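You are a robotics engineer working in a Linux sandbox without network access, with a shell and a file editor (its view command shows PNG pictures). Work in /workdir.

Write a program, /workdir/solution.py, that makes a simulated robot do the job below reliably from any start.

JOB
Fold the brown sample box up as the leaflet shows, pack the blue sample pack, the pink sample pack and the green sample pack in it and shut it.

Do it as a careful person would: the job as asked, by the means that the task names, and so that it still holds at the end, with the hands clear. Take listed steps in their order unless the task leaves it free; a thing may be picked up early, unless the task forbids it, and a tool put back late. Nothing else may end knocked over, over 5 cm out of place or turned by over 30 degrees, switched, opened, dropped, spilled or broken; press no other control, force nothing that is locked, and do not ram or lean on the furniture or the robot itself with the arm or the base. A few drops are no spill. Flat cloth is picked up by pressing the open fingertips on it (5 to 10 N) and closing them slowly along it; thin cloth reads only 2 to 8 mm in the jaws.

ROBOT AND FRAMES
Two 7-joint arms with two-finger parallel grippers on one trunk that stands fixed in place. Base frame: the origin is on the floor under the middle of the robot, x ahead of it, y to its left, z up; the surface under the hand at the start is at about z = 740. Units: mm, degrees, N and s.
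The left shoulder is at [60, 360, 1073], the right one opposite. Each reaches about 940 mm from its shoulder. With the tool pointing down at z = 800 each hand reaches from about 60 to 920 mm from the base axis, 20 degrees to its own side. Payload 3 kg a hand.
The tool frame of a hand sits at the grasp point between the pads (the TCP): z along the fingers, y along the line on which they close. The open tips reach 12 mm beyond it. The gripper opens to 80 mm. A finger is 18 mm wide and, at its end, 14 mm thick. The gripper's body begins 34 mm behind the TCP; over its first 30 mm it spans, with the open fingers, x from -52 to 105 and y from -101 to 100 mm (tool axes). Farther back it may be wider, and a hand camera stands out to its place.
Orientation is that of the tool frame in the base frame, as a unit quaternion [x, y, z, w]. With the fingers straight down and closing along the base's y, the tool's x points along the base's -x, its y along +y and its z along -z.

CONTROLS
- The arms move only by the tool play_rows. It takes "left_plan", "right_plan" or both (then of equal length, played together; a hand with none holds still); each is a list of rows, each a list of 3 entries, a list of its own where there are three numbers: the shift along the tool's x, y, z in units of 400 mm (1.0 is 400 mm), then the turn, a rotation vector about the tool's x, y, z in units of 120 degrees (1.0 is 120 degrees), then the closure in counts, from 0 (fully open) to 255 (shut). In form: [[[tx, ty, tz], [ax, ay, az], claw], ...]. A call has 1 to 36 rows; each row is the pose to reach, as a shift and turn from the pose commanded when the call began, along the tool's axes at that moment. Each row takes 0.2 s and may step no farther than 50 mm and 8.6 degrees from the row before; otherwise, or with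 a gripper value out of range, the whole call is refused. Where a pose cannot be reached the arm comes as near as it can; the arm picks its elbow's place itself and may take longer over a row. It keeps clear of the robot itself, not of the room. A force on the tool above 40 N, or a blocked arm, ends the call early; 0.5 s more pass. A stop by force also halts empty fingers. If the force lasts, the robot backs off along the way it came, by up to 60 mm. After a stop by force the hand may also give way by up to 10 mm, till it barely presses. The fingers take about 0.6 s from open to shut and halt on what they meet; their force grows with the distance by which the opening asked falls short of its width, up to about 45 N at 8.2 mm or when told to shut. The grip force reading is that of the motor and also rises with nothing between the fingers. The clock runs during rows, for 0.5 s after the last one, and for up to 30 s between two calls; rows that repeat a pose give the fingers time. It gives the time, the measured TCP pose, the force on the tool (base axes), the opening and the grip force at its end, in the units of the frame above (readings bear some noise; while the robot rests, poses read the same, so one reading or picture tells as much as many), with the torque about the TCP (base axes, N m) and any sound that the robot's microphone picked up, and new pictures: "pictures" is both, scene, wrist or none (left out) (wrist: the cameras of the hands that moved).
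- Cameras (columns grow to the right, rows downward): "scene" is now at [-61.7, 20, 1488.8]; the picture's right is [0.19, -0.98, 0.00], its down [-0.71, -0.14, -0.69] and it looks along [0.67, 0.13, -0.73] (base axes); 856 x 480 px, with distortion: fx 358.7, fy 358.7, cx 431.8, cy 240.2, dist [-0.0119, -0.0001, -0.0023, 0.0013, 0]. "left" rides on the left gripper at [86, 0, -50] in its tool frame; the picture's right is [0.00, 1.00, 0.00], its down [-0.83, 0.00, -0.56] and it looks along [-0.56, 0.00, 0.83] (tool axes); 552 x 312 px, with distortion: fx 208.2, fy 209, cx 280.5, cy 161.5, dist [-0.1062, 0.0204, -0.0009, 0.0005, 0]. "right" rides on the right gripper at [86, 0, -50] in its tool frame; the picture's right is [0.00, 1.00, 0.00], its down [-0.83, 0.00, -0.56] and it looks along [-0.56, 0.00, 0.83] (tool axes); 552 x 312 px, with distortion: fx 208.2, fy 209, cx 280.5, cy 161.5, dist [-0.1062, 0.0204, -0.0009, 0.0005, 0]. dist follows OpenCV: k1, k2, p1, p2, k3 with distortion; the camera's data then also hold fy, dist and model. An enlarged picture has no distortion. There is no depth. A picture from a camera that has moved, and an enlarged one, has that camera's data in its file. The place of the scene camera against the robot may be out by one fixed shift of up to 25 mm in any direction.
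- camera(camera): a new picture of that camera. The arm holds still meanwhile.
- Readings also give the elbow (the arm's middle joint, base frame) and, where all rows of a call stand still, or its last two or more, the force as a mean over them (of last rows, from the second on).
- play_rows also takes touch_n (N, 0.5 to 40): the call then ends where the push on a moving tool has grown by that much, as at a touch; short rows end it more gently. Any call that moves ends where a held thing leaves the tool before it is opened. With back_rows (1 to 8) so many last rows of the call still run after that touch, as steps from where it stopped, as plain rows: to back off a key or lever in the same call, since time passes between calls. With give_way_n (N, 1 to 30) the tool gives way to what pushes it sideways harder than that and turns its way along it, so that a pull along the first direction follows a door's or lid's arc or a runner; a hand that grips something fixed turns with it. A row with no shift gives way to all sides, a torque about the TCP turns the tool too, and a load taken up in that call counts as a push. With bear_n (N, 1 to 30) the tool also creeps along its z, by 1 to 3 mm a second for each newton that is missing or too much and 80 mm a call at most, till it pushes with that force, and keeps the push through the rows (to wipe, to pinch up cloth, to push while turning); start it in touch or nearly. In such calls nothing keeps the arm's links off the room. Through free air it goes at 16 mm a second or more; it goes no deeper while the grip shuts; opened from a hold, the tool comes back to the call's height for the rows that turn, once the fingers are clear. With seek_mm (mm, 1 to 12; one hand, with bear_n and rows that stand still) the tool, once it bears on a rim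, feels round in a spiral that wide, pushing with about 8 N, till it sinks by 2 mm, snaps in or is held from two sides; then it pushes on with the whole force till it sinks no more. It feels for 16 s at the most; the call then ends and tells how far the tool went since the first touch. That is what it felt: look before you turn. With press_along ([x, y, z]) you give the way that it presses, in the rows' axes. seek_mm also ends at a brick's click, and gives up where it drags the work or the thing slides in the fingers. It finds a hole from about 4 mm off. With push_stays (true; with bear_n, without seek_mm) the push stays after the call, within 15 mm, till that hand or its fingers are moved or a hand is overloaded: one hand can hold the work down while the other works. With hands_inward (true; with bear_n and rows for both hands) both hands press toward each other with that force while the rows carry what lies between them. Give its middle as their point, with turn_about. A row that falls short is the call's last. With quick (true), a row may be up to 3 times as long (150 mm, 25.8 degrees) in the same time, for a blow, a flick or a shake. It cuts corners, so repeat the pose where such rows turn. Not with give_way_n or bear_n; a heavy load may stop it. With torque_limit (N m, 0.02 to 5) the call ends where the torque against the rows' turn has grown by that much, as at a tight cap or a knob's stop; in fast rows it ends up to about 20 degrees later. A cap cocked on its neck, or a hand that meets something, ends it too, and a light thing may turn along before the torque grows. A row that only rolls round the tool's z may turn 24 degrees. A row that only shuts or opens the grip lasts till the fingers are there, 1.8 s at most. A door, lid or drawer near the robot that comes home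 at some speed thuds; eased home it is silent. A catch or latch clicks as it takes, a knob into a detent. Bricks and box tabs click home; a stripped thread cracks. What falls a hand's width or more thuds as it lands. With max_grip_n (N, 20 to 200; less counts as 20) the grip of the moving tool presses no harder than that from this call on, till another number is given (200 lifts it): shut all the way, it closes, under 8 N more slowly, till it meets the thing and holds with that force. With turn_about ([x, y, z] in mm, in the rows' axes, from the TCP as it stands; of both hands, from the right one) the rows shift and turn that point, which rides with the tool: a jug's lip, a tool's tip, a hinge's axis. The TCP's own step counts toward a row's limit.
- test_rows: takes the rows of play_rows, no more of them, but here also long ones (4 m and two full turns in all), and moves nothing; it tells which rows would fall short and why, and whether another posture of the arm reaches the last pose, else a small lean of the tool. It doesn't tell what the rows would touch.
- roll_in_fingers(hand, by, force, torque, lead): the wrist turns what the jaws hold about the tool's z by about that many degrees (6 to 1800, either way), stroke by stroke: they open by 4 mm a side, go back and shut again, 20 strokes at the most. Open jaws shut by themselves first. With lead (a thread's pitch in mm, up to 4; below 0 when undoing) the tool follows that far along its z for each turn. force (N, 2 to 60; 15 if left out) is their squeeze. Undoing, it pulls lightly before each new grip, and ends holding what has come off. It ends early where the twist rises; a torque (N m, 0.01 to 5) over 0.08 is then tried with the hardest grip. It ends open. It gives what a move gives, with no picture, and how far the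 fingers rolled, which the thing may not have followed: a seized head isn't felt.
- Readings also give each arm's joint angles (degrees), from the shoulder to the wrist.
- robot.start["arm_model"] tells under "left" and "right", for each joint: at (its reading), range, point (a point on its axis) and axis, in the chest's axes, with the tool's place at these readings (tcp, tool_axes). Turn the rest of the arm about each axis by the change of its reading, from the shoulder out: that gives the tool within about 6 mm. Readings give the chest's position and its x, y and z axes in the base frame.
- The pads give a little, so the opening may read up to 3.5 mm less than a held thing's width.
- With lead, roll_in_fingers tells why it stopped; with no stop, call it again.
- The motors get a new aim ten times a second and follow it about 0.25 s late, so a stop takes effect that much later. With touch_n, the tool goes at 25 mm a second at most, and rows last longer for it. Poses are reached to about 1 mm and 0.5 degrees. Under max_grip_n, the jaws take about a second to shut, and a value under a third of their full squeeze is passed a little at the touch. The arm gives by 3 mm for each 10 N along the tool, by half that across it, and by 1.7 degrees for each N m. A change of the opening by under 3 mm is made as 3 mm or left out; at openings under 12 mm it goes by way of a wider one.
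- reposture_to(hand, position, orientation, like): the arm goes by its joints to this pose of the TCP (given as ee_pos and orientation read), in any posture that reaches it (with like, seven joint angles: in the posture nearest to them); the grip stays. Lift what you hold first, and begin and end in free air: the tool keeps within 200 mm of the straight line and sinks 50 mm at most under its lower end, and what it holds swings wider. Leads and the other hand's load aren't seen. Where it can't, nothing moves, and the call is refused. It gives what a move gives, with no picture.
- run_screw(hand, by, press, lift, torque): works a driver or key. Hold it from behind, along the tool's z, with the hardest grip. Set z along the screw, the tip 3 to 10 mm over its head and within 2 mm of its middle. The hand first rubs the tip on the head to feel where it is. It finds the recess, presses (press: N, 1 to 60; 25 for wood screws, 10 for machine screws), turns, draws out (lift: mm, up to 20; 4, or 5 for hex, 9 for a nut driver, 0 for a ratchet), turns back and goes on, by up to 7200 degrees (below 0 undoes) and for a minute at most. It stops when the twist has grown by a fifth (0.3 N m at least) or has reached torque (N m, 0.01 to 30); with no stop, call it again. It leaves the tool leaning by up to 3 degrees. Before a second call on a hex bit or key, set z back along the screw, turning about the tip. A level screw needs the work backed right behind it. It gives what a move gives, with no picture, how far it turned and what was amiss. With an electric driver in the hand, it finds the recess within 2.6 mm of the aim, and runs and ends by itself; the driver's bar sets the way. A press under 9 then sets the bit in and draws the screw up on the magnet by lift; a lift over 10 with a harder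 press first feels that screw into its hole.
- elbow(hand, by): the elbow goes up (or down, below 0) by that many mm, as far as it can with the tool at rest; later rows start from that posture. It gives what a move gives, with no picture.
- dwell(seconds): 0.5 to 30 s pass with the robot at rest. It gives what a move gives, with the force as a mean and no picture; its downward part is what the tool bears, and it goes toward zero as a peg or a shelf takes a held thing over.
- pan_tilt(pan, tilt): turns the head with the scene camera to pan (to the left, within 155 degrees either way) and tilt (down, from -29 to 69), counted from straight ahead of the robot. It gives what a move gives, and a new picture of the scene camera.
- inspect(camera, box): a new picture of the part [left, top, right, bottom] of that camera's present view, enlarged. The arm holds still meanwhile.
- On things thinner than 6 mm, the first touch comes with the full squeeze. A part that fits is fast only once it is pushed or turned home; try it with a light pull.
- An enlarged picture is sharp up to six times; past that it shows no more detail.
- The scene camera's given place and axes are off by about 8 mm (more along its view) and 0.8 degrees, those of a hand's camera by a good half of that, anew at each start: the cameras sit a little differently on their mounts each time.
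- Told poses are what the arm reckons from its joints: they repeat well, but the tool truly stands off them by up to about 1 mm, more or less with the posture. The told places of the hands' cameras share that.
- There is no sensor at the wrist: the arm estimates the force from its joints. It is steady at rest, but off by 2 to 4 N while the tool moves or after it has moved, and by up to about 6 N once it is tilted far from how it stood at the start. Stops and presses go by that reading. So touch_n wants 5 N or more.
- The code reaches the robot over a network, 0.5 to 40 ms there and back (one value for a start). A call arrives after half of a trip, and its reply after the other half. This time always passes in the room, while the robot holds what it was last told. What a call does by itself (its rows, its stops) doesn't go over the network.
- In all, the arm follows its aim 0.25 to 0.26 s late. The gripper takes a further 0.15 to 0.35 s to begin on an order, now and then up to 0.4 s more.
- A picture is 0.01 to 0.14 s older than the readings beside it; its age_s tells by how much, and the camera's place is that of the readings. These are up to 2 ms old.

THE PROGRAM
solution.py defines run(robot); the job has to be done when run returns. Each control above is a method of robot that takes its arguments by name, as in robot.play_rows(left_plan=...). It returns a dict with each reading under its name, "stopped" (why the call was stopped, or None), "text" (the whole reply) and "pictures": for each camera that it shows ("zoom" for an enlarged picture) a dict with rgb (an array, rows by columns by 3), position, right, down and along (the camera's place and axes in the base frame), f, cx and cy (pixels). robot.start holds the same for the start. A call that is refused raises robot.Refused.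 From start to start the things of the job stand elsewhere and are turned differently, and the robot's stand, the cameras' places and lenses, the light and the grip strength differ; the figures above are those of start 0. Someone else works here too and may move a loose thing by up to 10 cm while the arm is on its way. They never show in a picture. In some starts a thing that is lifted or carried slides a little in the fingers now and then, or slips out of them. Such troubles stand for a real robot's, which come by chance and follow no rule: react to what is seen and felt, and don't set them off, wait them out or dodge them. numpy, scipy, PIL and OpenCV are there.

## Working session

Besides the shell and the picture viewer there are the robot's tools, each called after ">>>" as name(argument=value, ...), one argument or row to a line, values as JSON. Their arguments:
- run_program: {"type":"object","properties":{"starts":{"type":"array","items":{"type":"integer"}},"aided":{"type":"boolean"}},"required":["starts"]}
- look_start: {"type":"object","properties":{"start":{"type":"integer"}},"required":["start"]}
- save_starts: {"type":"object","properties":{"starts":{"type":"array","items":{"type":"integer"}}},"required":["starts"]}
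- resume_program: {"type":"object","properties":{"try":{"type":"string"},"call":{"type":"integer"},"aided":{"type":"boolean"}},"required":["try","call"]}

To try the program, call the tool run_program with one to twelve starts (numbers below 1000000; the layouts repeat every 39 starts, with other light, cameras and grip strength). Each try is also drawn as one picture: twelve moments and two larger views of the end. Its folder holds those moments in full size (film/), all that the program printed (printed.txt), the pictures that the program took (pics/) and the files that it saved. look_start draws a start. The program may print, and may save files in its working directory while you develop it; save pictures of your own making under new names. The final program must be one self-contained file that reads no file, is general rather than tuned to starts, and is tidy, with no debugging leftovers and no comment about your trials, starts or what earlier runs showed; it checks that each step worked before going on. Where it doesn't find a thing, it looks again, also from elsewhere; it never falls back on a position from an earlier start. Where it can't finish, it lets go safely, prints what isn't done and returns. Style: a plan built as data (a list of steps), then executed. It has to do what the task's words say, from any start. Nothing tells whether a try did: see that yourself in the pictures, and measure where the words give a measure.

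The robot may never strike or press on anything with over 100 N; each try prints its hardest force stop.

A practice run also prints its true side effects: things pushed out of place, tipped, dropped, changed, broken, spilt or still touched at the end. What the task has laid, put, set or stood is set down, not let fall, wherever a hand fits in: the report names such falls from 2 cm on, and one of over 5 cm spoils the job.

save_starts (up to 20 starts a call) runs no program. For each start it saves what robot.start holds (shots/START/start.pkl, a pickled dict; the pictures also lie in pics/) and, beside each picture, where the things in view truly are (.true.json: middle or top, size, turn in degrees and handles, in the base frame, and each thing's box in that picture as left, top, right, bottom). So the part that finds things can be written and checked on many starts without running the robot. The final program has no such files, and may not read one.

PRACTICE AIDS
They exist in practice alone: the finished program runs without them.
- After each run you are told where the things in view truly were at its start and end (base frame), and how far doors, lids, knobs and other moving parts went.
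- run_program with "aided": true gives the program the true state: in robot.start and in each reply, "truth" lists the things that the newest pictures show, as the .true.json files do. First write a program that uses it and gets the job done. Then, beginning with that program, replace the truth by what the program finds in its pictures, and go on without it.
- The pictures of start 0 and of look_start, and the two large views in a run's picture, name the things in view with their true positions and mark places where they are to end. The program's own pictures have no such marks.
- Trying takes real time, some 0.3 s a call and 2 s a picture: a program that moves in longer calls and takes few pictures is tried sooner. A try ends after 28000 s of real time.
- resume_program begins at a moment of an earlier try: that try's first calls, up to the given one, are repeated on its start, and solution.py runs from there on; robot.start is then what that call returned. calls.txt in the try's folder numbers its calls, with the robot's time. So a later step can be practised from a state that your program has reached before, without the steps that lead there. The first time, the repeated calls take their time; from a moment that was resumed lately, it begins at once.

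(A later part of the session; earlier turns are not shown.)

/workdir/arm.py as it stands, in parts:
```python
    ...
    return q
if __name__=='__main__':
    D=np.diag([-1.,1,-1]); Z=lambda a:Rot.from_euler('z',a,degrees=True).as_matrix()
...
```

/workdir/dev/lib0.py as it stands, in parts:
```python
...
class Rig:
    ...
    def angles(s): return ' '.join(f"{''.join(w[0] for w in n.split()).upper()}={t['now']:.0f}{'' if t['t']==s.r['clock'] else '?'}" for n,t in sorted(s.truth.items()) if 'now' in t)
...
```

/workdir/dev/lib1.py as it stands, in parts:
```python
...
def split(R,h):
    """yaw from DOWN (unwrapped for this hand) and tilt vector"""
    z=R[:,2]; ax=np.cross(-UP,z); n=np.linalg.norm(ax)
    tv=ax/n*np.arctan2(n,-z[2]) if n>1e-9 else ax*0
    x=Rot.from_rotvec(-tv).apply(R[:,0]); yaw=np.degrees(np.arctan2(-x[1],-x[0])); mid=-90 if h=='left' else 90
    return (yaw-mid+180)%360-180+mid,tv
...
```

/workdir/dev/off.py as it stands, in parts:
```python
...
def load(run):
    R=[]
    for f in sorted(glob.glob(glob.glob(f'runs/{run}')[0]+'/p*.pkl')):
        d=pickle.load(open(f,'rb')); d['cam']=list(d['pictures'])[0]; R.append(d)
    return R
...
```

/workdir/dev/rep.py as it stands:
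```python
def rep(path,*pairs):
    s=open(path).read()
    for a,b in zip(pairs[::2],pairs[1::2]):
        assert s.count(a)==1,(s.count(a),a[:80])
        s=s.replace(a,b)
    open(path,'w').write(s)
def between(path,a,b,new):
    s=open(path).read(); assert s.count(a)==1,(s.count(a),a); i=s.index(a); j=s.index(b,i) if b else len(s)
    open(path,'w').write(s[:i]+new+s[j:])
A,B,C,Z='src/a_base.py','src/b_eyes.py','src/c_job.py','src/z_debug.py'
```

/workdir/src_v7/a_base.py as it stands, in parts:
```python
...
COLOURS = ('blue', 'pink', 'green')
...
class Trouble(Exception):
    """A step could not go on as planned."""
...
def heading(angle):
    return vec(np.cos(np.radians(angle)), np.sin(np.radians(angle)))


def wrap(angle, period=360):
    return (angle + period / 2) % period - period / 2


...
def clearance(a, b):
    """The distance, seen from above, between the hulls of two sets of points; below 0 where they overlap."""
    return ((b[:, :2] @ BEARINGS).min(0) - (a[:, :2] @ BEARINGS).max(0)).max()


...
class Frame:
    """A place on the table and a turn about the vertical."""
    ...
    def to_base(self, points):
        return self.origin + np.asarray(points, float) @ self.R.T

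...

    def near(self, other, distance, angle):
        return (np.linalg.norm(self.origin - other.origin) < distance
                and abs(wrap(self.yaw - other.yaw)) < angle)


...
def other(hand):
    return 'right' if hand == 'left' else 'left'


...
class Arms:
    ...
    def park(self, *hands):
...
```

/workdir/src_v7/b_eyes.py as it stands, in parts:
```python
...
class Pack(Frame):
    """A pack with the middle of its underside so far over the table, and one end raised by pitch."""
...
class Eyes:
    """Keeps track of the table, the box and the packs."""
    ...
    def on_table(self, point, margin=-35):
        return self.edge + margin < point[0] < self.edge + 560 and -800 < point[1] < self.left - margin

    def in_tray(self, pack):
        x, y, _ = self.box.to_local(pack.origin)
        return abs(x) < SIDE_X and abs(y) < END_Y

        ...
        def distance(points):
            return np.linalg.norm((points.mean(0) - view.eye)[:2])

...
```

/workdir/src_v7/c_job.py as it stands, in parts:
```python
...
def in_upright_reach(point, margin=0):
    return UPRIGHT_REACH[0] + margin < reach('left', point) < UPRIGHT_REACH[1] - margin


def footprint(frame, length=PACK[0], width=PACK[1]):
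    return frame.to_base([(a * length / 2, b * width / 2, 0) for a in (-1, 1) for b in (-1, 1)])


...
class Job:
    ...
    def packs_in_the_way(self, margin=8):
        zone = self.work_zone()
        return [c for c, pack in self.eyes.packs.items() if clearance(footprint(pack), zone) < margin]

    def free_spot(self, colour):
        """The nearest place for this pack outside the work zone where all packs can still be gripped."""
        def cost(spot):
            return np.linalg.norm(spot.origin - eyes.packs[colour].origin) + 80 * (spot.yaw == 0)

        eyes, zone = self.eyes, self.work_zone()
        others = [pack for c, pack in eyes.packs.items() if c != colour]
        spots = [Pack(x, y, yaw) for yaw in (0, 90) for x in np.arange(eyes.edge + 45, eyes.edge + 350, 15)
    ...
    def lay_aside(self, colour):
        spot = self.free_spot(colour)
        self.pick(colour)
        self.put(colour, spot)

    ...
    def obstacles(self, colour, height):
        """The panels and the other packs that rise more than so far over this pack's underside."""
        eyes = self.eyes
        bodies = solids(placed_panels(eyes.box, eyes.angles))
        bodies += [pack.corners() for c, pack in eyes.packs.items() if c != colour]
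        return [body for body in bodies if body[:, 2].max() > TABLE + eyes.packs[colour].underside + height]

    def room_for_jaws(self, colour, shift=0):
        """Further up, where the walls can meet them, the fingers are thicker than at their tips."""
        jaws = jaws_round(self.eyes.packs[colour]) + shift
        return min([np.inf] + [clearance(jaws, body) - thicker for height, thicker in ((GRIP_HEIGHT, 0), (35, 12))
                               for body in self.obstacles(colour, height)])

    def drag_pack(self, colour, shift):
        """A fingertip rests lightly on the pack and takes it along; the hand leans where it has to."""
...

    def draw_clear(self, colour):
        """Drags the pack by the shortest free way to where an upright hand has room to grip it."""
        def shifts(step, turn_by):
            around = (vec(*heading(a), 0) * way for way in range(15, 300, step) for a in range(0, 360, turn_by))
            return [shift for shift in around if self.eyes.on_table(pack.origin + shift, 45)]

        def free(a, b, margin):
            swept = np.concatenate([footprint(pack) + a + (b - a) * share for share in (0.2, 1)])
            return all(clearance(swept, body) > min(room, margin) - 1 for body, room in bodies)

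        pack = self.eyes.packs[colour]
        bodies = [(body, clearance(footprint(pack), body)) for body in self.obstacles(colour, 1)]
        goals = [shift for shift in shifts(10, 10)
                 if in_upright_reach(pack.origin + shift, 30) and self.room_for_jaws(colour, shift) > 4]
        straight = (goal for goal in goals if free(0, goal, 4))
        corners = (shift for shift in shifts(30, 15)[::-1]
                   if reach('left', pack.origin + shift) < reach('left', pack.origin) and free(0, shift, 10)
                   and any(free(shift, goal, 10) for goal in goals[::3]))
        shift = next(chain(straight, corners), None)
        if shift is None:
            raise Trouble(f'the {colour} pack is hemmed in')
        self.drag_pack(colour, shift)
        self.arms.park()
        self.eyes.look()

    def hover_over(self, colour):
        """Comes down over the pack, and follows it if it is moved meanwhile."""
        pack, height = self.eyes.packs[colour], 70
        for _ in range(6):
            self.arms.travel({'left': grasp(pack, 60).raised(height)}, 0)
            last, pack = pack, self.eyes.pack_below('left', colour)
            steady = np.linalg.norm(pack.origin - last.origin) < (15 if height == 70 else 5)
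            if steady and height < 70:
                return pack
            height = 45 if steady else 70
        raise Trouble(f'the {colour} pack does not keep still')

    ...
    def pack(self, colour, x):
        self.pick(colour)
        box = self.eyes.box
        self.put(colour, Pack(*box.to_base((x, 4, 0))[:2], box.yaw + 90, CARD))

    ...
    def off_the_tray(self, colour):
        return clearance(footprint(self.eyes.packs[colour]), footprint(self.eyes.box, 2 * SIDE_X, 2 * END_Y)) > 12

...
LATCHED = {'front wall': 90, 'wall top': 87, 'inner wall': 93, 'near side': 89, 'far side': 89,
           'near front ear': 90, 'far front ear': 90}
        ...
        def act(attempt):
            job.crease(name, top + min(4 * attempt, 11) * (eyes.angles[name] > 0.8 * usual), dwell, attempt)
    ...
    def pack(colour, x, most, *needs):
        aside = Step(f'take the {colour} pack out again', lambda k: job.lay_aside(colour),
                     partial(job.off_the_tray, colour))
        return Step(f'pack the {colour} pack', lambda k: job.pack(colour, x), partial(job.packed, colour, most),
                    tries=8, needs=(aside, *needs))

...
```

```bash
cd /workdir && ls runs/104_start1039 runs/104_start1039/film; cat src/z_debug.py; cat S; ls shots | head -50; ls shots/25
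```

```text
runs/104_start1039:
calls.txt
film
film.png
pics
printed.txt
solution.py

runs/104_start1039/film:
00_0s.png
01_43s.png
02_92s.png
03_134s.png
04_209s.png
05_298s.png
06_417s.png
07_510s.png
08_606s.png
09_669s.png
10_680s.png
11_688s.png
# ======== debug overlay
import pickle as _pk, os as _os, traceback as _tb
np.set_printoptions(precision=1,suppress=True,linewidth=200)
TRUTH={}; _LOG=open('log.txt','w'); _PICS=[]; _J=[None]
def log(*a): print(*a,file=_LOG,flush=True)
_NAMES={'right side':'near side','left side':'far side','right front ear':'near front ear','left front ear':'far front ear','right back ear':'near back ear','left back ear':'far back ear',
 'right lid wing':'near wing','left lid wing':'far wing','lid flap':'flap'}
_ORD=['floor','near side','far side','near front ear','far front ear','near back ear','far back ear','front wall','wall top','inner wall','near wing','far wing','flap','back wall','lid']
_ab=lambda n:'TIP' if n=='floor' else ''.join(w[0] for w in n.split()).upper()
def _tang():
    o={}
    for n,t in TRUTH.items():
        if 'now' in t: n=n.replace('brown sample box ',''); o[_NAMES.get(n,n)]=t['now']
    return o
def _state():
    b=TRUTH.get('brown sample box'); a=_tang()
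    if not b: return ''
    return f"box({b['centre'][0]:.0f},{b['centre'][1]:.0f},{b['yaw']%360:.0f}"+(f",t{b['tilt']}" if b.get('tilt') else '')+") "+' '.join(f"{_ab(n)}{a[n]:.0f}" for n in _ORD if abs(a.get(n,0))>2)
def _packs():
    b=TRUTH.get('brown sample box'); o=''
    if not b: return ''
    B=Frame(*b['centre'][:2],b['yaw'])
    for c in COLOURS:
        t=TRUTH.get(c+' sample pack')
        if t: p=B.to_local(t['centre']); o+=f" {c[0]}({p[0]:.0f},{p[1]:.0f},{p[2]:.0f},{wrap(t['yaw']-B.yaw,180):.0f}"+(f",t{t['tilt']}" if t.get('tilt') else '')+")"
    return o
_call=Arms.call; _N=[0]
def _dcall(s,control,**kw):
    _N[0]+=1
    if not TRUTH:
        for t in s.robot.start.get('truth') or []: TRUTH[t['name']]=t
    r=_call(s,control,**kw)
    for t in r.get('truth') or []: TRUTH[t['name']]=dict(t,n=_N[0])
    if r.get('pictures') and SAVE:
        _pk.dump(dict(control=control,kw={k:v for k,v in kw.items() if 'plan' not in k},pictures={k:{a:(cv2.imencode('.png',b)[1] if a=='rgb' else b) for a,b in c.items()} for k,c in r['pictures'].items()},truth=dict(TRUTH),n=_N[0],step=_STEP[0],aim={h:tuple(s.aim[h]) for h in HANDS},read={k:v for k,v in s.readings.items() if k.startswith(('left_','right_'))}),open(f'p{_N[0]:04d}.pkl','wb'))
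    ex=[l[:200] for l in r['text'].split('\n') if any(w in l for w in('heard','leant','out of reach'))]
    if r['stopped'] and 'as much as' not in r['stopped']: ex.append(r['stopped'][:70]+' '+''.join(l[-24:] for l in r['text'].split('\n') if 'hardest' in l))
    if ex: log('   !',_N[0],*ex)
    if VERBOSE and any(v in _STEP[0] for v in VERBOSE) and control=='play_rows':
        B=_J[0].eyes.box if _J[0] else Frame(0,0,0); f=lambda v:'['+' '.join(f'{x:.1f}' for x in v)+']'
        log('     ',_N[0],*[f"{h[0].upper()}{f(B.to_local(s.measured(h).p))} f{f(B.R.T@s.force(h))} w{s.width(h):.1f} g{s.readings[h+'_gripper_force']:.0f}" for h in HANDS if h+'_plan' in kw],_state() if r.get('truth') else '')
    return r
Arms.call=_dcall; _STEP=['start']
_carry=carry_out
_DEPTH=[0]
def carry_out(job,step):
    _J[0]=job; top=not _DEPTH[0]
    if top:
        if FROM[0] and FROM[0] not in step.what: return True
        FROM[0]=None
        if UNTIL and UNTIL in step.what: return False
    act=step.act; acted=[]
    def a(k):
        acted.append(k); _STEP[0]=step.what
        log(f"{_N[0]} t{job.arms.readings['clock']:.0f} {'' if top else 'NEED# '}{step.what}"+(f' #{k+1}' if k else ''),('<- '+_state()+' '+_cmp(job)+(_packs() if 'pack' in step.what else '')) if k or not top else '')
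        try: act(k)
        except Trouble as e: log('   TROUBLE',str(e)[:200]); raise
    _DEPTH[0]+=1
    try: ok=_carry(job,step._replace(act=a))
    except Trouble as e: log('   FAILED with',e); raise
    finally: _DEPTH[0]-=1
    if acted: log('   ','ok' if ok else 'FAILED',_state(),_packs() if any(w in step.what for w in('pack','lid')) else '',_cmp(job))
    return ok
def _cmp(job):
    E=job.eyes; b=TRUTH.get('brown sample box'); T=_tang()
    if not b: return f"seen({E.box.x:.0f},{E.box.y:.0f},{E.box.yaw%360:.0f}) "+' '.join(f"{_ab(n)}{E.angles[n]:.0f}" for n in _ORD if E.angles[n]>2)+''.join(f" {c[0]}({E.box.to_local(p.origin)[0]:.0f},{E.box.to_local(p.origin)[1]:.0f},{wrap(p.yaw-E.box.yaw,180):.0f})" for c,p in E.packs.items() if any(w in _STEP[0] for w in('pack','room')))
    tip=b.get('tilt') or 0; T['floor']=tip; T['back wall']=T.get('back wall',0)-tip; b=dict(b,centre=vec(*b['centre'])-turn(UP,b['yaw'])@vec(0,END_Y*(1-heading(tip)[0]),0))
    return f"err({E.box.x-b['centre'][0]:.1f},{E.box.y-b['centre'][1]:.1f},{wrap(E.box.yaw-b['yaw']):.1f}) "+' '.join(f"{_ab(n)}{E.angles[n]-T.get(n,0):+.0f}" for n in _ORD if n in T and abs(E.angles[n]-T[n])>4 and (n not in('wall top','inner wall') or 'roll' in _STEP[0]))
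_cs=Job.choose_station
def _dcs(s):
    _cs(s)
    if RESUME: s.station=Frame(*RESUME['station'],180); s.berth=Frame(max(s.station.x,s.eyes.edge+115),s.station.y,180)
    log(f'edge {s.eyes.edge:.0f} left {s.eyes.left:.0f} station {s.station.x:.0f} {s.station.y:.0f}',_state(),_packs(),_cmp(s))
Job.choose_station=_dcs
_sv=Eyes.survey
def _dsv(s):
    if not RESUME: return _sv(s)
    for k,(e,t) in RESUME['cams'].items():
        if k!='zoom': s.cameras[k].error,s.cameras[k].tint=vec(*e),vec(*t)
    s.edge,s.left,s.box,s.obstacles=RESUME['edge'],RESUME['left'],Frame(*RESUME['box']),np.zeros((0,2)); s.angles.update(RESUME['angles']); s.arms.clicks=2*(s.angles['front wall']>80)
    s.packs={c:Pack(*p) for c,p in RESUME['packs'].items()}; s.sightings=dict.fromkeys(COLOURS)
    s.look(LOOK)
LOOK=()
Eyes.survey=_dsv
_run=run
def run(robot):
    try: _run(robot)
    except Exception: log(_tb.format_exc()); raise
    log('end',_N[0])
DROPS=[]
_carryp=Job.carry
def _dcarry(s,goal,sag):
    B=s.eyes.box
    if DROPS and abs(B.to_local(goal.p)[1])<30 and 'pack the '+DROPS[0][0] in _STEP[0]:
        _,x,y,dyaw=DROPS.pop(0); log('   DROP',x,y,dyaw)
        _carryp(s,Pose(B.to_base((x,y,goal.p[2]-TABLE)),turn(UP,dyaw)@goal.R,0),sag); s.arms.grip('left',50); s.arms.wait(1); s.arms.go('left',s.arms.aim['left'].raised(30)); s.arms.grip('left',0); raise Trouble('dropped')
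    _carryp(s,goal,sag)
Job.carry=_dcarry
_pb=Eyes.pack_below
def _dpb(s,hand,c):
    p=_pb(s,hand,c); q=s.box.to_local(p.origin)
    if p.underside>3: log(f'   below {c} ({q[0]:.0f},{q[1]:.0f},{p.underside+9:.0f},{wrap(p.yaw-s.box.yaw,180):.0f}) true',_packs())
    return p
Eyes.pack_below=_dpb
SPLIT=[]
_mv=Arms.move
def _dmv(s,paths,step=45.0,**o):
    if SPLIT and SPLIT[0]<=_N[0]<=SPLIT[1] and len(list(paths.values())[0])>1:
        for ps in zip(*paths.values()): _mv(s,{h:[p] for h,p in zip(paths,ps)},step,**o)
    else: _mv(s,paths,step,**o)
Arms.move=_dmv
ABORT=[]
_mv2=Arms.move
def _dmv2(s,paths,step=45.0,**o):
    _mv2(s,paths,step,**o)
    if ABORT and 'shut' in _STEP[0] and _tang().get('lid',0)>ABORT[0]: ABORT.pop(0); raise Trouble('aborted')
Arms.move=_dmv2
CUT=[]
_mv3=Arms.move
def _dmv3(s,paths,step=45.0,**o):
    if CUT and 'roll' in _STEP[0] and list(paths)==['left'] and len(paths['left'])>15:
        _mv3(s,{'left':paths['left'][:CUT.pop(0)]},step,**o); raise Trouble('cut')
    _mv3(s,paths,step,**o)
Arms.move=_dmv3
#!/usr/bin/env python3
# brief summary of runs: ./S 070
import sys,glob,re
for d in sorted(glob.glob(f'/workdir/runs/{sys.argv[1]}*')):
    L=[l.rstrip() for l in open(d+'/log.txt') if not l.startswith('      ')]
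    print('==',d.split('/')[-1],L[0][:150] if L else '')
    step=''
    for i,l in enumerate(L[1:]):
        if re.match(r'\d+ t\d+',l):
            step=l
            if '#' in l: print('  ',re.sub(r' (NS|FS|NFE|FFE)(89|90)','',l)[:190])
        elif 'TROUBLE' in l: print('  ',step[:45],l.strip()[:110])
        elif 'FAILED' in l or 'Error' in l: print('  ',step[:45],l.strip()[:190])
    ok=[l for l in L if l.startswith('    ok')]
    print('   last:',step[:40],re.sub(r' (NS|FS|NFE|FFE|NBE|FBE)(88|89|90)','',ok[-1])[6:200] if ok else '',L[-1][:100] if L else '')
0
1
10
11
12
13
14
15
16
17
18
19
2
20
21
22
23
24
25
26
27
28
29
3
30
31
32
33
34
35
36
37
38
4
5
500
501
502
503
504
505
506
507
508
509
510
511
512
513
514
pics
start.pkl
```

View /workdir/runs/104_start1039/film.png

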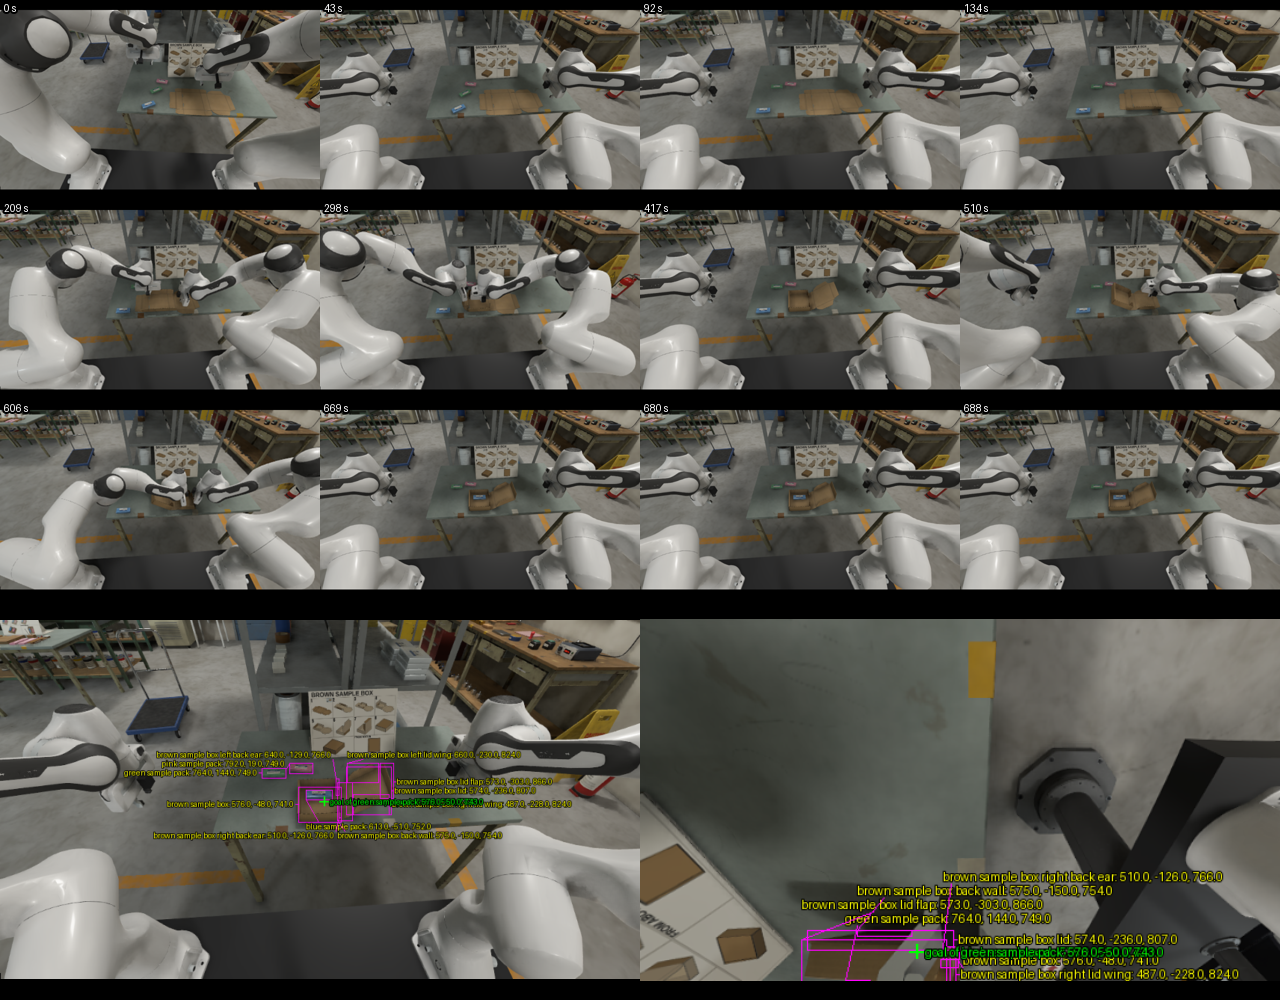

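```bash
cd /workdir && ls shots/25/pics; cat shots/25/pics/*scene*.true.json | head -c 2500; echo; grep -h '^edge' runs/*/log.txt | awk '{print $2,$4,$6,$7}' | sort -n | uniq | head -80; ls runs/104_start1039/pics | wc -l; ls runs/104_start1039/pics | tail
```

```text
000_left.json
000_left.png
000_left.true.json
000_right.json
000_right.png
000_right.true.json
000_scene.json
000_scene.png
000_scene.true.json
{"time_s": 0.0, "things": [{"name": "brown sample box", "centre": [572.0, -233.0, 741.0], "size": [183.0, 163.0, 3.0], "yaw": 179.0, "tilt": 0, "foot_top_z": [740.0, 743.0], "box": [449, 214, 513, 263]}, {"name": "blue sample pack", "centre": [505.0, 115.0, 749.0], "size": [104.0, 40.0, 18.0], "yaw": 118.0, "tilt": 0, "foot_top_z": [740.0, 758.0], "box": [343, 249, 383, 276]}, {"name": "brown sample box inside", "top": [572.0, -234.0, 743.0], "size": [156.0, 126.0], "yaw": 179.0}, {"name": "pink sample pack", "centre": [792.0, 19.0, 749.0], "size": [104.0, 40.0, 18.0], "yaw": -101.0, "tilt": 0, "foot_top_z": [740.0, 758.0], "box": [377, 188, 410, 201]}, {"name": "green sample pack", "centre": [674.0, 67.0, 749.0], "size": [104.0, 40.0, 18.0], "yaw": -56.0, "tilt": 0, "foot_top_z": [740.0, 758.0], "box": [362, 207, 397, 232]}, {"name": "brown sample box right side", "centre": [456.0, -230.0, 741.0], "moves": "turns", "axis": [0.02, 1.0, 0.0], "pivot": [480.0, -231.0, 741.0], "now": 0.0, "shut_open": [90.0, 0.0], "box": [458, 258, 517, 276]}, {"name": "brown sample box right back ear", "centre": [454.0, -336.0, 741.0], "handles": [[458.0, -356.0, 741.0]], "moves": "turns", "axis": [-1.0, 0.02, 0.0], "pivot": [454.0, -309.0, 741.0], "now": 0.0, "shut_open": [90.0, 0.0], "box": [512, 257, 535, 271]}, {"name": "brown sample box back wall", "centre": [570.0, -339.0, 741.0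], "moves": "turns", "axis": [-1.0, 0.02, 0.0], "pivot": [570.0, -314.0, 741.0], "now": -0.0, "shut_open": [90.0, 0.0], "box": [499, 213, 530, 258]}, {"name": "brown sample box right front ear", "centre": [458.0, -123.0, 741.0], "handles": [[463.0, -100.0, 741.0]], "moves": "turns", "axis": [1.0, -0.02, 0.0], "pivot": [457.0, -152.0, 741.0], "now": -0.0, "shut_open": [90.0, 0.0], "box": [438, 263, 460, 276]}, {"name": "brown sample box front wall", "centre": [574.0, -127.0, 741.0], "moves": "turns", "axis": [1.0, -0.02, 0.0], "pivot": [573.0, -151.0, 741.0], "now": -0.0, "shut_open": [90.0, 0.0], "box": [433, 217, 457, 264]}, {"name": "brown sample box wall top", "centre": [574.0, -100.0, 741.0], "moves": "turns", "axis": [1.0, -0.02, 0.0], "pivot": [574.0, -103.0, 741.0], "now": -0.0, "shut_open": [90.0, 0.0], "box": [432, 218, 440, 263]}, {"name": "brown sample box inner wall", "centre": [575.0, -73.0, 741.0], "handles": [[575.0, -57.0, 741.0]], "moves": "turns", "axis": [1.0, -0.02, 0.0], "pivot": [574.0, -96.0, 741.0], "now": 0.0, "shut_open": [90.0, 0.0], "box": [418, 219, 438, 264]}, {"nam
242 400 431 -40
246 404 435 -40
338 452 528 -40
340 178 520 -167
340 452 520 -40
340 452 530 -40
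342 400 495 -40
342 448 499 -40
342 452 491 -40
342 452 523 -40
342 500 532 -40
342 504 532 -40
386 300 531 -45
386 348 570 -40
390 348 555 -40
390 348 567 -40
390 352 567 -40
390 352 570 -40
390 356 559 -40
390 448 547 -40
390 448 563 -40
390 448 570 -40
390 452 547 -40
390 452 570 -40
390 500 570 -40
390 504 570 -40
394 296 567 -49
394 348 511 -40
394 404 479 -40
394 448 563 -40
394 448 570 -40
396 436 570 -40
434 348 570 -40
438 348 570 -40
438 352 570 -40
438 400 570 -40
438 448 570 -40
438 452 570 -40
438 500 570 -40
442 400 570 -40
442 452 570 -40
442 500 522 -40
442 500 523 -40
442 500 570 -40
464 532 570 -40
486 300 570 -45
486 352 570 -40
486 400 570 -40
486 456 570 -40
490 296 570 -49
490 352 570 -40
490 400 570 -40
490 452 570 -40
534 348 614 -40
534 400 614 -40
552 362 632 -40
174
406_zoom.json
406_zoom.png
409_scene.json
409_scene.png
410_zoom.json
410_zoom.png
413_scene.json
413_scene.png
414_zoom.json
414_zoom.png
```

```bash
cd /workdir && cat > dev/logi.py <<'EOF'
# offline check of the pack logistics: python3 dev/logi.py <seeds> [srcdir]
import re,sys,glob,os,time
os.chdir('/workdir'); SRC=sys.argv[2] if len(sys.argv)>2 else 'src'
for f in ('a_base','b_eyes','c_job'): exec(open(f'{SRC}/{f}.py').read())
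np.set_printoptions(precision=0,suppress=True)
LAY={}
for d in sorted(glob.glob('runs/*/log.txt')):
    l=open(d).readline(); n=int(d.split('start')[1].split('/')[0].split('_')[0])
    m=re.match(r'edge (\d+) left (\d+) station (\d+) (-?\d+) box\((-?\d+),(-?\d+),(\d+)\)  +b\((.*?)\) p\((.*?)\) g\((.*?)\)',l)
    if m and int(m[1])%2==0 and abs((int(m[1])+10)%50)<25 and int(m[2])>250:
        B=Frame(*map(float,m.group(5,6,7)))
        P={c:[float(v) for v in m[8+i].split(',')[:4]] for i,c in enumerate(COLOURS)}
        LAY[n%39]=(float(m[1]),float(m[2]),float(m[3]),float(m[4]),B,{c:Pack(*B.to_base((p[0],p[1],0))[:2],B.yaw+p[3]) for c,p in P.items()})
TRAY={**LATCHED,'near back ear':88,'far back ear':88,'back wall':36,'near wing':89,'far wing':89,'flap':54}
class FA:
    def __getattr__(s,k): return lambda *a,**kw: None
    def width(s,h): return 40
def sim(k,seed,verbose=False):
    rng=np.random.default_rng(seed*100+k); edge,left,sx,sy,B,P=LAY[k]
    J=Job.__new__(Job); J.arms=FA(); E=J.eyes=Eyes(J.arms); J.trouble=''
    E.edge,E.left,E.box=edge,left,B; E.packs={c:Pack(p.x+rng.normal()*1.5*(seed>0),p.y+rng.normal()*1.5*(seed>0),p.yaw) for c,p in P.items()}
    J.station=Frame(sx,sy,180); J.berth=Frame(max(sx,edge+115),sy,180)
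    ev=[]; E.look=lambda *a:None
    def drag(c,s):
        p=E.packs[c]; ev.append(f'drag {c}'); n=rng.normal(size=3)*(seed>0); E.packs[c]=Pack(p.x+s[0]+2*n[0],p.y+s[1]+2*n[1],p.yaw+5*n[2])
        if verbose: print('drag',c,s)
    def shove(c):
        p=E.packs[c]
        for _ in range(50):
            s=heading(rng.uniform(0,360))*rng.uniform(40,100); q=Pack(p.x+s[0],p.y+s[1],p.yaw+rng.uniform(-25,25))
            if E.on_table(q.origin,40) and q.x<edge+400 and q.x<900 and all(clearance(footprint(q),b)>3 for b in J.obstacles(c,1)):
                E.packs[c]=q; ev.append(f'shove {c}')
                if verbose: print('shove',c,q.origin)
                return
    when=[rng.integers(0,6) if seed>0 else -1]
    def hover(c):
        when[0]-=1
        if when[0]==-1: shove(c)
        return E.packs[c]
    def put(c,place):
        E.packs[c]=place; ev.append(f'put {c}')
        if verbose: print('put',c,place.origin,place.yaw)
    J.drag_pack=drag; J.hover_over=hover; J.put=put
    def tries(n,check,act):
        for _ in range(n):
            if check(): return True
            try: act(); J.trouble=''
            except Trouble as t:
                ev.append(str(t)); J.trouble=str(t)
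                if verbose: print(t)
        return check()
    if not tries(10,lambda:not J.packs_in_the_way(8),J.clear_packs): return False,ev,E
    E.box=Frame(J.berth.x+rng.normal()*4,J.berth.y+rng.normal()*4,180); E.angles.update(TRAY)
    for c,x in zip(COLOURS,(-36,26,42)):
        if not tries(8,lambda:E.in_tray(E.packs[c]),lambda:J.pack(c,x)): return False,ev,E
    return True,ev,E
if __name__=='__main__':
    from multiprocessing import Pool
    def one(a):
        t=time.time(); ok,ev,E=sim(*a); return a,ok,ev,{c:(round(p.x),round(p.y),round(p.yaw)) for c,p in E.packs.items()},time.time()-t
    lo,hi=map(int,sys.argv[1].split('-')); print(len(LAY),'layouts')
    R=Pool(2).map(one,[(k,s) for s in range(lo,hi) for k in sorted(LAY)],1)
    for a,ok,ev,P,t in R:
        if not ok: print(a,LAY[a[0]][:4],list(dict.fromkeys(ev)),P)
    print('ok',sum(r[1] for r in R),'of',len(R),'drags',sum(e.startswith('drag') for r in R for e in r[2]),'puts',sum(e.startswith('put') for r in R for e in r[2]),'max time',round(max(r[4] for r in R),1))
EOF
export OMP_NUM_THREADS=1 OPENBLAS_NUM_THREADS=1; time python3 dev/logi.py 0-6
```

```text
4 layouts
ok 24 of 24 drags 13 puts 114 max time 0.5
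real	0m3.260s
user	0m4.798s
sys	0m0.203s
```

```bash
cd /workdir && head -qn1 runs/10[13]*/log.txt runs/09*/log.txt | cut -c1-150 | head -20; for i in 0 1 2 3; do python3 -c "
import json
d=json.load(open('shots/$i/pics/000_scene.true.json'))
print([(t['name'][:6],t.get('centre'),t.get('yaw')) for t in d['things'] if 'moves' not in t and 'inside' not in t['name']])"; done
```

```text
      5 R[776.4 -416.5 239.8] f[0.1 -1.7 -2.9] w79.9 g0 box(727,-223,174) 
      5 R[687.9 -233.5 240.2] f[0.6 -0.7 -1.2] w80.1 g0 box(622,-61,176) 
      5 R[772.6 -225.8 239.3] f[1.5 -0.9 -1.2] w79.9 g0 box(666,-47,197) 
      5 R[672.8 -531.6 240.2] f[1.8 -0.6 0.0] w80.1 g0 box(572,-347,216) 
      5 R[674.5 -404.3 239.5] f[0.0 -0.9 0.2] w80.0 g0 box(592,-219,187) 
      5 R[698.8 -505.0 240.1] f[-0.9 0.6 0.2] w79.9 g0 box(636,-311,187) 
      5 R[584.8 -187.4 240.0] f[-0.1 1.1 0.8] w80.0 g0 box(560,-22,169) 
      5 R[714.6 -309.0 239.6] f[0.4 -1.2 0.5] w79.9 g0 box(646,-124,187) 
      5 R[708.5 -336.4 239.8] f[-1.2 1.2 -1.0] w80.0 g0 box(650,-188,200) 
      5 R[671.8 -242.6 239.6] f[-0.4 -1.1 0.7] w80.0 g0 box(579,-84,203) 
      5 R[726.4 -411.5 239.9] f[1.9 1.8 -1.3] w80.2 g0 box(647,-249,210) 
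      5 R[621.6 -226.5 240.2] f[-0.9 -0.2 1.1] w80.0 g0 box(552,-36,195) 
      5 R[674.7 -403.6 240.3] f[0.0 -1.0 -0.1] w80.0 g0 box(592,-219,187) 
      5 R[709.2 -303.6 240.1] f[-0.3 -1.2 -0.5] w80.0 g0 box(671,-124,168) 
      5 R[655.0 -195.3 240.1] f[-0.5 0.1 1.5] w80.0 g0 box(643,-33,156) 
      5 R[717.9 -484.4 240.2] f[-0.5 -0.6 1.4] w80.0 g0 box(670,-311,187) 
      5 R[637.6 -258.4 240.2] f[-0.8 -0.9 0.1] w79.9 g0 box(545,-80,193) 
      5 R[579.2 -382.1 240.0] f[-1.9 0.9 0.7] w80.0 g0 box(556,-213,153) 
      5 R[588.1 -259.5 239.8] f[0.7 -1.1 -0.7] w80.1 g0 box(576,-104,151) 
      5 R[738.2 -320.0 239.8] f[-0.8 1.8 1.1] w80.1 g0 box(641,-136,211) 
[('brown ', [584.0, -14.0, 741.0], 164.0), ('blue s', [631.0, 333.0, 749.0], -32.0), ('pink s', [495.0, 218.0, 749.0], 74.0), ('green ', [853.0, 239.0, 749.0], -73.0)]
[('brown ', [727.0, -223.0, 741.0], 174.0), ('blue s', [622.0, 192.0, 749.0], -117.0), ('pink s', [755.0, 189.0, 749.0], 67.0), ('green ', [857.0, 241.0, 749.0], 100.0)]
[('brown ', [622.0, -62.0, 741.0], 176.0), ('blue s', [504.0, 286.0, 749.0], -129.0), ('pink s', [654.0, 262.0, 749.0], -16.0), ('green ', [781.0, 136.0, 749.0], -33.0), ('leafle', [896.0, -149.0, 873.0], -99.0)]
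[('brown ', [628.0, -247.0, 741.0], 162.0), ('blue s', [483.0, 98.0, 749.0], 145.0), ('pink s', [651.0, 172.0, 749.0], -127.0), ('green ', [713.0, 68.0, 749.0], -165.0)]
```

```bash
cd /workdir && sed -i "s/    l=open(d).readline(); n=/    l=next((l for l in open(d) if l.startswith('edge')),''); n=/" dev/logi.py && export OMP_NUM_THREADS=1 OPENBLAS_NUM_THREADS=1; time python3 dev/logi.py 0-10
```

```text
28 layouts
ok 280 of 280 drags 96 puts 1289 max time 0.7
real	0m16.961s
user	0m32.608s
sys	0m0.091s
```

```bash
cd /workdir && sed -i "s/if m and int(m\[1\])%2==0 and abs((int(m\[1\])+10)%50)<25 and int(m\[2\])>250:/if m and int(m[1]) not in (396,464,552) and int(m[2])>250 and 'RESUME={' not in open(d.replace('log.txt','solution.py')).read() and not re.search(r'\\\\) +[A-Z]+\\\\d',l.split('err')[0]):/" dev/logi.py && grep -n "if m and" dev/logi.py; export OMP_NUM_THREADS=1 OPENBLAS_NUM_THREADS=1; time python3 dev/logi.py 0-10
```

```text
10:    if m and int(m[1]) not in (396,464,552) and int(m[2])>250 and 'RESUME={' not in open(d.replace('log.txt','solution.py')).read() and not re.search(r'\) +[A-Z]+\d',l.split('err')[0]):
39 layouts
(25, 0) (434.0, 348.0, 570.0, -40.0) ['put blue', 'put green', 'the pink pack is hemmed in'] {'blue': (610, -46, 270), 'pink': (792, 19, 259), 'green': (764, 142, 90)}
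(25, 2) (434.0, 348.0, 570.0, -40.0) ['put blue', 'put green', 'shove blue', 'the pink pack is hemmed in'] {'blue': (615, -47, 270), 'pink': (790, 18, 259), 'green': (764, 142, 90)}
(25, 4) (434.0, 348.0, 570.0, -40.0) ['put blue', 'put green', 'the pink pack is hemmed in'] {'blue': (608, -40, 270), 'pink': (794, 18, 259), 'green': (764, 142, 90)}
ok 387 of 390 drags 157 puts 1800 max time 3.5
real	0m33.078s
user	1m4.055s
sys	0m0.143s
```

```bash
cd /workdir && export OMP_NUM_THREADS=1 OPENBLAS_NUM_THREADS=1; time python3 dev/logi.py 10-70 | cut -c1-260 | grep -v '^(25,' 
```

```text
39 layouts
ok 2320 of 2340 drags 934 puts 10775 max time 3.6
real	3m13.124s
user	6m16.804s
sys	0m0.362s
```

```bash
cd /workdir && cat > /tmp/p.py <<'EOF'
exec(open('/workdir/dev/rep.py').read())
rep(C,'''        def cost(spot):
            return np.linalg.norm(spot.origin - eyes.packs[colour].origin) + 80 * (spot.yaw == 0)
''','''        def cost(spot):
            """A pack that lies out of reach needs room to be dragged in."""
            crowding = sum(max(0, 230 - spot.distance(pack)) for pack in others if not in_upright_reach(pack.origin))
            return spot.distance(eyes.packs[colour]) + 80 * (spot.yaw == 0) + 3 * crowding
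''','''        if shift is None:
            raise Trouble(f'the {colour} pack is hemmed in')
        self.drag_pack(colour, shift)
        self.arms.park()
''','''        if shift is None:
            self.make_way(colour)
        else:
            self.drag_pack(colour, shift)
        self.arms.park()
''','''    def draw_clear(self, colour):
''','''    def make_way(self, colour):
        """Lays aside the nearest loose pack that can be gripped where it is."""
        packs = self.eyes.packs
        loose = [c for c in COLOURS if c != colour and self.off_the_tray(c)
                 and in_upright_reach(packs[c].origin) and self.room_for_jaws(c) > 0]
        if not loose:
            raise Trouble(f'the {colour} pack is hemmed in')
        self.lay_aside(min(loose, key=lambda c: packs[c].distance(packs[colour])))

    def draw_clear(self, colour):
''','''            steady = np.linalg.norm(pack.origin - last.origin) < (15 if height == 70 else 5)
''','''            steady = pack.distance(last) < (15 if height == 70 else 5)
''')
rep(A,'''    def near(self, other, distance, angle):
        return (np.linalg.norm(self.origin - other.origin) < distance
                and abs(wrap(self.yaw - other.yaw)) < angle)
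''','''    def distance(self, other):
        return np.linalg.norm(self.origin - other.origin)

    def near(self, other, distance, angle):
        return self.distance(other) < distance and abs(wrap(self.yaw - other.yaw)) < angle
''')
EOF
python3 /tmp/p.py; export OMP_NUM_THREADS=1 OPENBLAS_NUM_THREADS=1; time python3 dev/logi.py 0-40 | cut -c1-260; cat > /tmp/q.py <<'EOF'
import sys; sys.argv=['x','0-1']; __name__='m'
exec(open('/workdir/dev/logi.py').read())
sim(25,0,True)
EOF
python3 /tmp/q.py
```

```text
39 layouts
ok 1560 of 1560 drags 586 puts 7214 max time 0.9
put blue [494. 226. 740.] 90
put green [674. 214. 740.] 90
put blue [610. -46. 740.] 270
drag pink [-56.  32.   0.]
put pink [548. -46. 740.] 270
put green [532. -46. 740.] 270
real	1m46.118s
user	3m28.544s
sys	0m0.244s
```

```bash
cd /workdir && cat > /tmp/q.py <<'EOF'
import sys; sys.argv=['x','0-1']; __name__='m'
exec(open('/workdir/dev/logi.py').read())
# pack placed as in the failed run, to exercise the fall-back
e,l,sx,sy,B,P=LAY[25]
LAY[25]=(e,l,sx,sy,Frame(570,-40,180),{'blue':Pack(494,226,90),'pink':Pack(792,19,259),'green':Pack(764,144,90)})
Job.packs_in_the_way=lambda s,m:[]
print(sim(25,0,True)[:2])
EOF
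python3 /tmp/q.py; ./mk b_eyes "VERBOSE=('',)"
```

```text
put blue [610. -46. 740.] 270
drag pink [-64.  11.   0.]
put pink [548. -46. 740.] 270
put green [532. -46. 740.] 270
(True, ['put blue', 'drag pink', 'put pink', 'put green'])
```

>>> run_program(
  starts=[2014,2032,2007,2010,2012,2017,2021,2026,2027,2029,2030,2034],
  aided=true,
)

```text
start 2014: the program ran to its end; ended at 776 s after 408 calls; force stops 0; side effects: none; picture: runs/105_start2014/film.png
truly, at the start (base frame, mm): brown sample box middle [572.0, -233.0, 741.0], turned 179.0 degrees; blue sample pack middle [505.0, 115.0, 749.0], turned 118.0 degrees; brown sample box inside top [572.0, -235.0, 743.0], turned 179.0 degrees; pink sample pack middle [792.0, 19.0, 749.0], turned -101.0 degrees; green sample pack middle [674.0, 67.0, 749.0], turned -56.0 degrees; brown sample box back wall middle [569.0, -339.0, 741.0], turned to -0.0 degrees (shut 90.0, open 0.0); brown sample box left back ear middle [685.0, -341.0, 741.0], turned to 0.0 degrees (shut 90.0, open 0.0); brown sample box left side middle [687.0, -235.0, 741.0], turned to 0.0 degrees (shut 90.0, open 0.0); brown sample box lid middle [567.0, -439.0, 741.0], turned to 0.0 degrees (shut 90.0, open 0.0); brown sample box right back ear middle [454.0, -336.0, 741.0], turned to 0.0 degrees (shut 90.0, open 0.0); brown sample box right side middle [456.0, -231.0, 741.0], turned to 0.0 degrees (shut 90.0, open 0.0); brown sample box left lid wing middle [673.0, -444.0, 741.0], turned to 0.0 degrees (shut 90.0, open 0.0); brown sample box front wall middle [574.0, -127.0, 741.0], turned to -0.0 degrees (shut 90.0, open 0.0); brown sample box left front ear middle [689.0, -128.0, 741.0], turned to -0.0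 degrees (shut 90.0, open 0.0); brown sample box right lid wing middle [462.0, -440.0, 741.0], turned to 0.0 degrees (shut 90.0, open 0.0); brown sample box wall top middle [574.0, -100.0, 741.0], turned to -0.0 degrees (shut 90.0, open 0.0)
truly, at the end (base frame, mm): brown sample box middle [577.0, -36.0, 741.0], turned -180.0 degrees; blue sample pack middle [626.0, -34.0, 752.0], turned 89.0 degrees; pink sample pack middle [585.0, -35.0, 752.0], turned -91.0 degrees; green sample pack middle [537.0, -34.0, 752.0], turned -90.0 degrees; brown sample box right back ear middle [512.0, -115.0, 766.0], turned to 89.6 degrees (shut 90.0, open 0.0); brown sample box back wall middle [577.0, -119.0, 766.0], turned to 87.5 degrees (shut 90.0, open 0.0)
truly, parts that move: brown sample box back wall turns from 90 (shut) to 0 (open) degrees: -0 at the start, -1 to 90.5 on the way, 87.5 at the end; brown sample box left back ear turns from 90 (shut) to 0 (open) degrees: 0 at the start, -7.4 to 165.7 on the way, 89.6 at the end; brown sample box left side turns from 90 (shut) to 0 (open) degrees: 0 at the start, 0 to 138.1 on the way, 89.6 at the end; brown sample box lid turns from 90 (shut) to 0 (open) degrees: 0 at the start, -1 to 94.9 on the way, 94.9 at the end; brown sample box right back ear turns from 90 (shut) to 0 (open) degrees: 0 at the start, -6.6 to 164.9 on the way, 89.6 at the end; brown sample box right side turns from 90 (shut) to 0 (open) degrees: 0 at the start, 0 to 137.7 on the way, 89.6 at the end; brown sample box left lid wing turns from 90 (shut) to 0 (open) degrees: 0 at the start, 0 to 157.9 on the way, 90.9 at the end; brown sample box front wall turns from 90 (shut) to 0 (open) degrees: -0 at the start, -0.8 to 90.8 on the way, 89.4 at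 the end

start 2032: the program ran to its end; ended at 764 s after 404 calls; force stops 0; side effects: none; picture: runs/105_start2032/film.png
truly, at the start (base frame, mm): brown sample box middle [626.0, -77.0, 741.0], turned 152.0 degrees; blue sample pack middle [537.0, 165.0, 749.0], turned 73.0 degrees; brown sample box inside top [625.0, -79.0, 743.0], turned 152.0 degrees; pink sample pack middle [747.0, 150.0, 749.0], turned -96.0 degrees; green sample pack middle [786.0, 324.0, 749.0], turned 57.0 degrees; brown sample box back wall middle [576.0, -170.0, 741.0], turned to -0.0 degrees (shut 90.0, open 0.0); brown sample box right back ear middle [475.0, -116.0, 741.0], turned to 0.0 degrees (shut 90.0, open 0.0); brown sample box right side middle [524.0, -23.0, 741.0], turned to 0.0 degrees (shut 90.0, open 0.0); brown sample box lid middle [529.0, -259.0, 741.0], turned to 0.0 degrees (shut 90.0, open 0.0); brown sample box right lid wing middle [434.0, -212.0, 741.0], turned to 0.0 degrees (shut 90.0, open 0.0); brown sample box left back ear middle [678.0, -224.0, 741.0], turned to 0.0 degrees (shut 90.0, open 0.0); brown sample box left side middle [728.0, -132.0, 741.0], turned to 0.0 degrees (shut 90.0, open 0.0); brown sample box front wall middle [676.0, 16.0, 741.0], turned to -0.0 degrees (shut 90.0, open 0.0); brown sample box left lid wing middle [620.0, -312.0, 741.0], turned to 0.0 degrees (shut 90.0, open 0.0); brown sample box right front ear middle [575.0, 72.0, 741.0], turned to -0.0 degrees (shut 90.0, open 0.0); brown sample box wall top middle [689.0, 40.0, 741.0], turned to -0.0 degrees (shut 90.0, open 0.0)
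truly, at the end (base frame, mm): brown sample box middle [570.0, -37.0, 741.0], turned 180.0 degrees; blue sample pack middle [621.0, -38.0, 752.0], turned 91.0 degrees; brown sample box inside top [570.0, -38.0, 743.0], turned 180.0 degrees; pink sample pack middle [580.0, -40.0, 752.0], turned -89.0 degrees; green sample pack middle [529.0, -37.0, 752.0], turned 90.0 degrees; brown sample box right back ear middle [505.0, -115.0, 766.0], turned to 89.6 degrees (shut 90.0, open 0.0); brown sample box back wall middle [570.0, -119.0, 766.0], turned to 87.5 degrees (shut 90.0, open 0.0); brown sample box left back ear middle [634.0, -115.0, 766.0], turned to 89.6 degrees (shut 90.0, open 0.0)
truly, parts that move: brown sample box back wall turns from 90 (shut) to 0 (open) degrees: -0 at the start, -0.2 to 90.5 on the way, 87.5 at the end; brown sample box right back ear turns from 90 (shut) to 0 (open) degrees: 0 at the start, -4.9 to 166.8 on the way, 89.6 at the end; brown sample box right side turns from 90 (shut) to 0 (open) degrees: 0 at the start, 0 to 136.9 on the way, 89.5 at the end; brown sample box lid turns from 90 (shut) to 0 (open) degrees: 0 at the start, -1.1 to 94.5 on the way, 94.5 at the end; brown sample box right lid wing turns from 90 (shut) to 0 (open) degrees: 0 at the start, 0 to 154.4 on the way, 88.7 at the end; brown sample box left back ear turns from 90 (shut) to 0 (open) degrees: 0 at the start, -4.4 to 163.3 on the way, 89.6 at the end; brown sample box left side turns from 90 (shut) to 0 (open) degrees: 0 at the start, 0 to 136.7 on the way, 89.5 at the end; brown sample box front wall turns from 90 (shut) to 0 (open) degrees: -0 at the start, -1.4 to 90.6 on the way, 89.5 at the end

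start 2007: the program ran to its end; ended at 783 s after 416 calls; force stops 2, the hardest at 40 N; side effects: none; picture: runs/105_start2007/film.png
truly, at the start (base frame, mm): brown sample box middle [587.0, -94.0, 741.0], turned -161.0 degrees; blue sample pack middle [536.0, 229.0, 749.0], turned -158.0 degrees; brown sample box inside top [587.0, -96.0, 743.0], turned -161.0 degrees; pink sample pack middle [783.0, 51.0, 749.0], turned 95.0 degrees; green sample pack middle [785.0, 236.0, 749.0], turned -65.0 degrees; brown sample box right back ear middle [513.0, -232.0, 741.0], turned to 0.0 degrees (shut 90.0, open 0.0); brown sample box right side middle [478.0, -133.0, 741.0], turned to 0.0 degrees (shut 90.0, open 0.0); brown sample box back wall middle [622.0, -194.0, 741.0], turned to -0.0 degrees (shut 90.0, open 0.0); brown sample box right lid wing middle [556.0, -327.0, 741.0], turned to 0.0 degrees (shut 90.0, open 0.0); brown sample box lid middle [655.0, -289.0, 741.0], turned to 0.0 degrees (shut 90.0, open 0.0); brown sample box right front ear middle [442.0, -31.0, 741.0], turned to -0.0 degrees (shut 90.0, open 0.0); brown sample box front wall middle [552.0, 5.0, 741.0], turned to -0.0 degrees (shut 90.0, open 0.0); brown sample box left back ear middle [731.0, -156.0, 741.0], turned to 0.0 degrees (shut 90.0, open 0.0); brown sample box wall top middle [543.0, 31.0, 741.0], turned to -0.0 degrees (shut 90.0, open 0.0); brown sample box left side middle [696.0, -56.0, 741.0], turned to 0.0 degrees (shut 90.0, open 0.0); brown sample box inner wall middle [534.0, 57.0, 741.0], turned to 0.0 degrees (shut 90.0, open 0.0)
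truly, at the end (base frame, mm): brown sample box middle [570.0, -37.0, 741.0], turned 180.0 degrees; blue sample pack middle [621.0, -39.0, 752.0], turned -90.0 degrees; pink sample pack middle [581.0, -41.0, 752.0], turned 90.0 degrees; green sample pack middle [529.0, -39.0, 752.0], turned -91.0 degrees; brown sample box right back ear middle [505.0, -116.0, 766.0], turned to 89.4 degrees (shut 90.0, open 0.0); brown sample box back wall middle [570.0, -120.0, 766.0], turned to 87.6 degrees (shut 90.0, open 0.0); brown sample box left back ear middle [634.0, -116.0, 766.0], turned to 89.4 degrees (shut 90.0, open 0.0)
truly, parts that move: brown sample box right back ear turns from 90 (shut) to 0 (open) degrees: 0 at the start, -5.4 to 167.5 on the way, 89.4 at the end; brown sample box right side turns from 90 (shut) to 0 (open) degrees: 0 at the start, 0 to 137.1 on the way, 89.6 at the end; brown sample box back wall turns from 90 (shut) to 0 (open) degrees: -0 at the start, -1.3 to 90.5 on the way, 87.6 at the end; brown sample box right lid wing turns from 90 (shut) to 0 (open) degrees: 0 at the start, 0 to 155.4 on the way, 89.4 at the end; brown sample box lid turns from 90 (shut) to 0 (open) degrees: 0 at the start, -1.1 to 94.9 on the way, 94.9 at the end; brown sample box right front ear turns from 90 (shut) to 0 (open) degrees: -0 at the start, -5.4 to 138.2 on the way, 89.6 at the end; brown sample box front wall turns from 90 (shut) to 0 (open) degrees: -0 at the start, -1.9 to 91.2 on the way, 89.4 at the end; brown sample box left back ear turns from 90 (shut) to 0 (open) degrees: 0 at the start, -7.6 to 162.4 on the way, 89.4 at the end
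fold the near side up: stopped in row 2 (left hand): the force on the tool passed its limit at 40 N (the readings are from after the stop); the commanded pose is now the measured one
fold the back ears in: stopped in row 5 (left hand): the force on the tool passed its limit at 40 N (the readings are from after the stop); the commanded pose is now the measured one

start 2010: the program ran to its end; ended at 834 s after 451 calls; force stops 2, the hardest at 40 N; side effects: none; picture: runs/105_start2010/film.png
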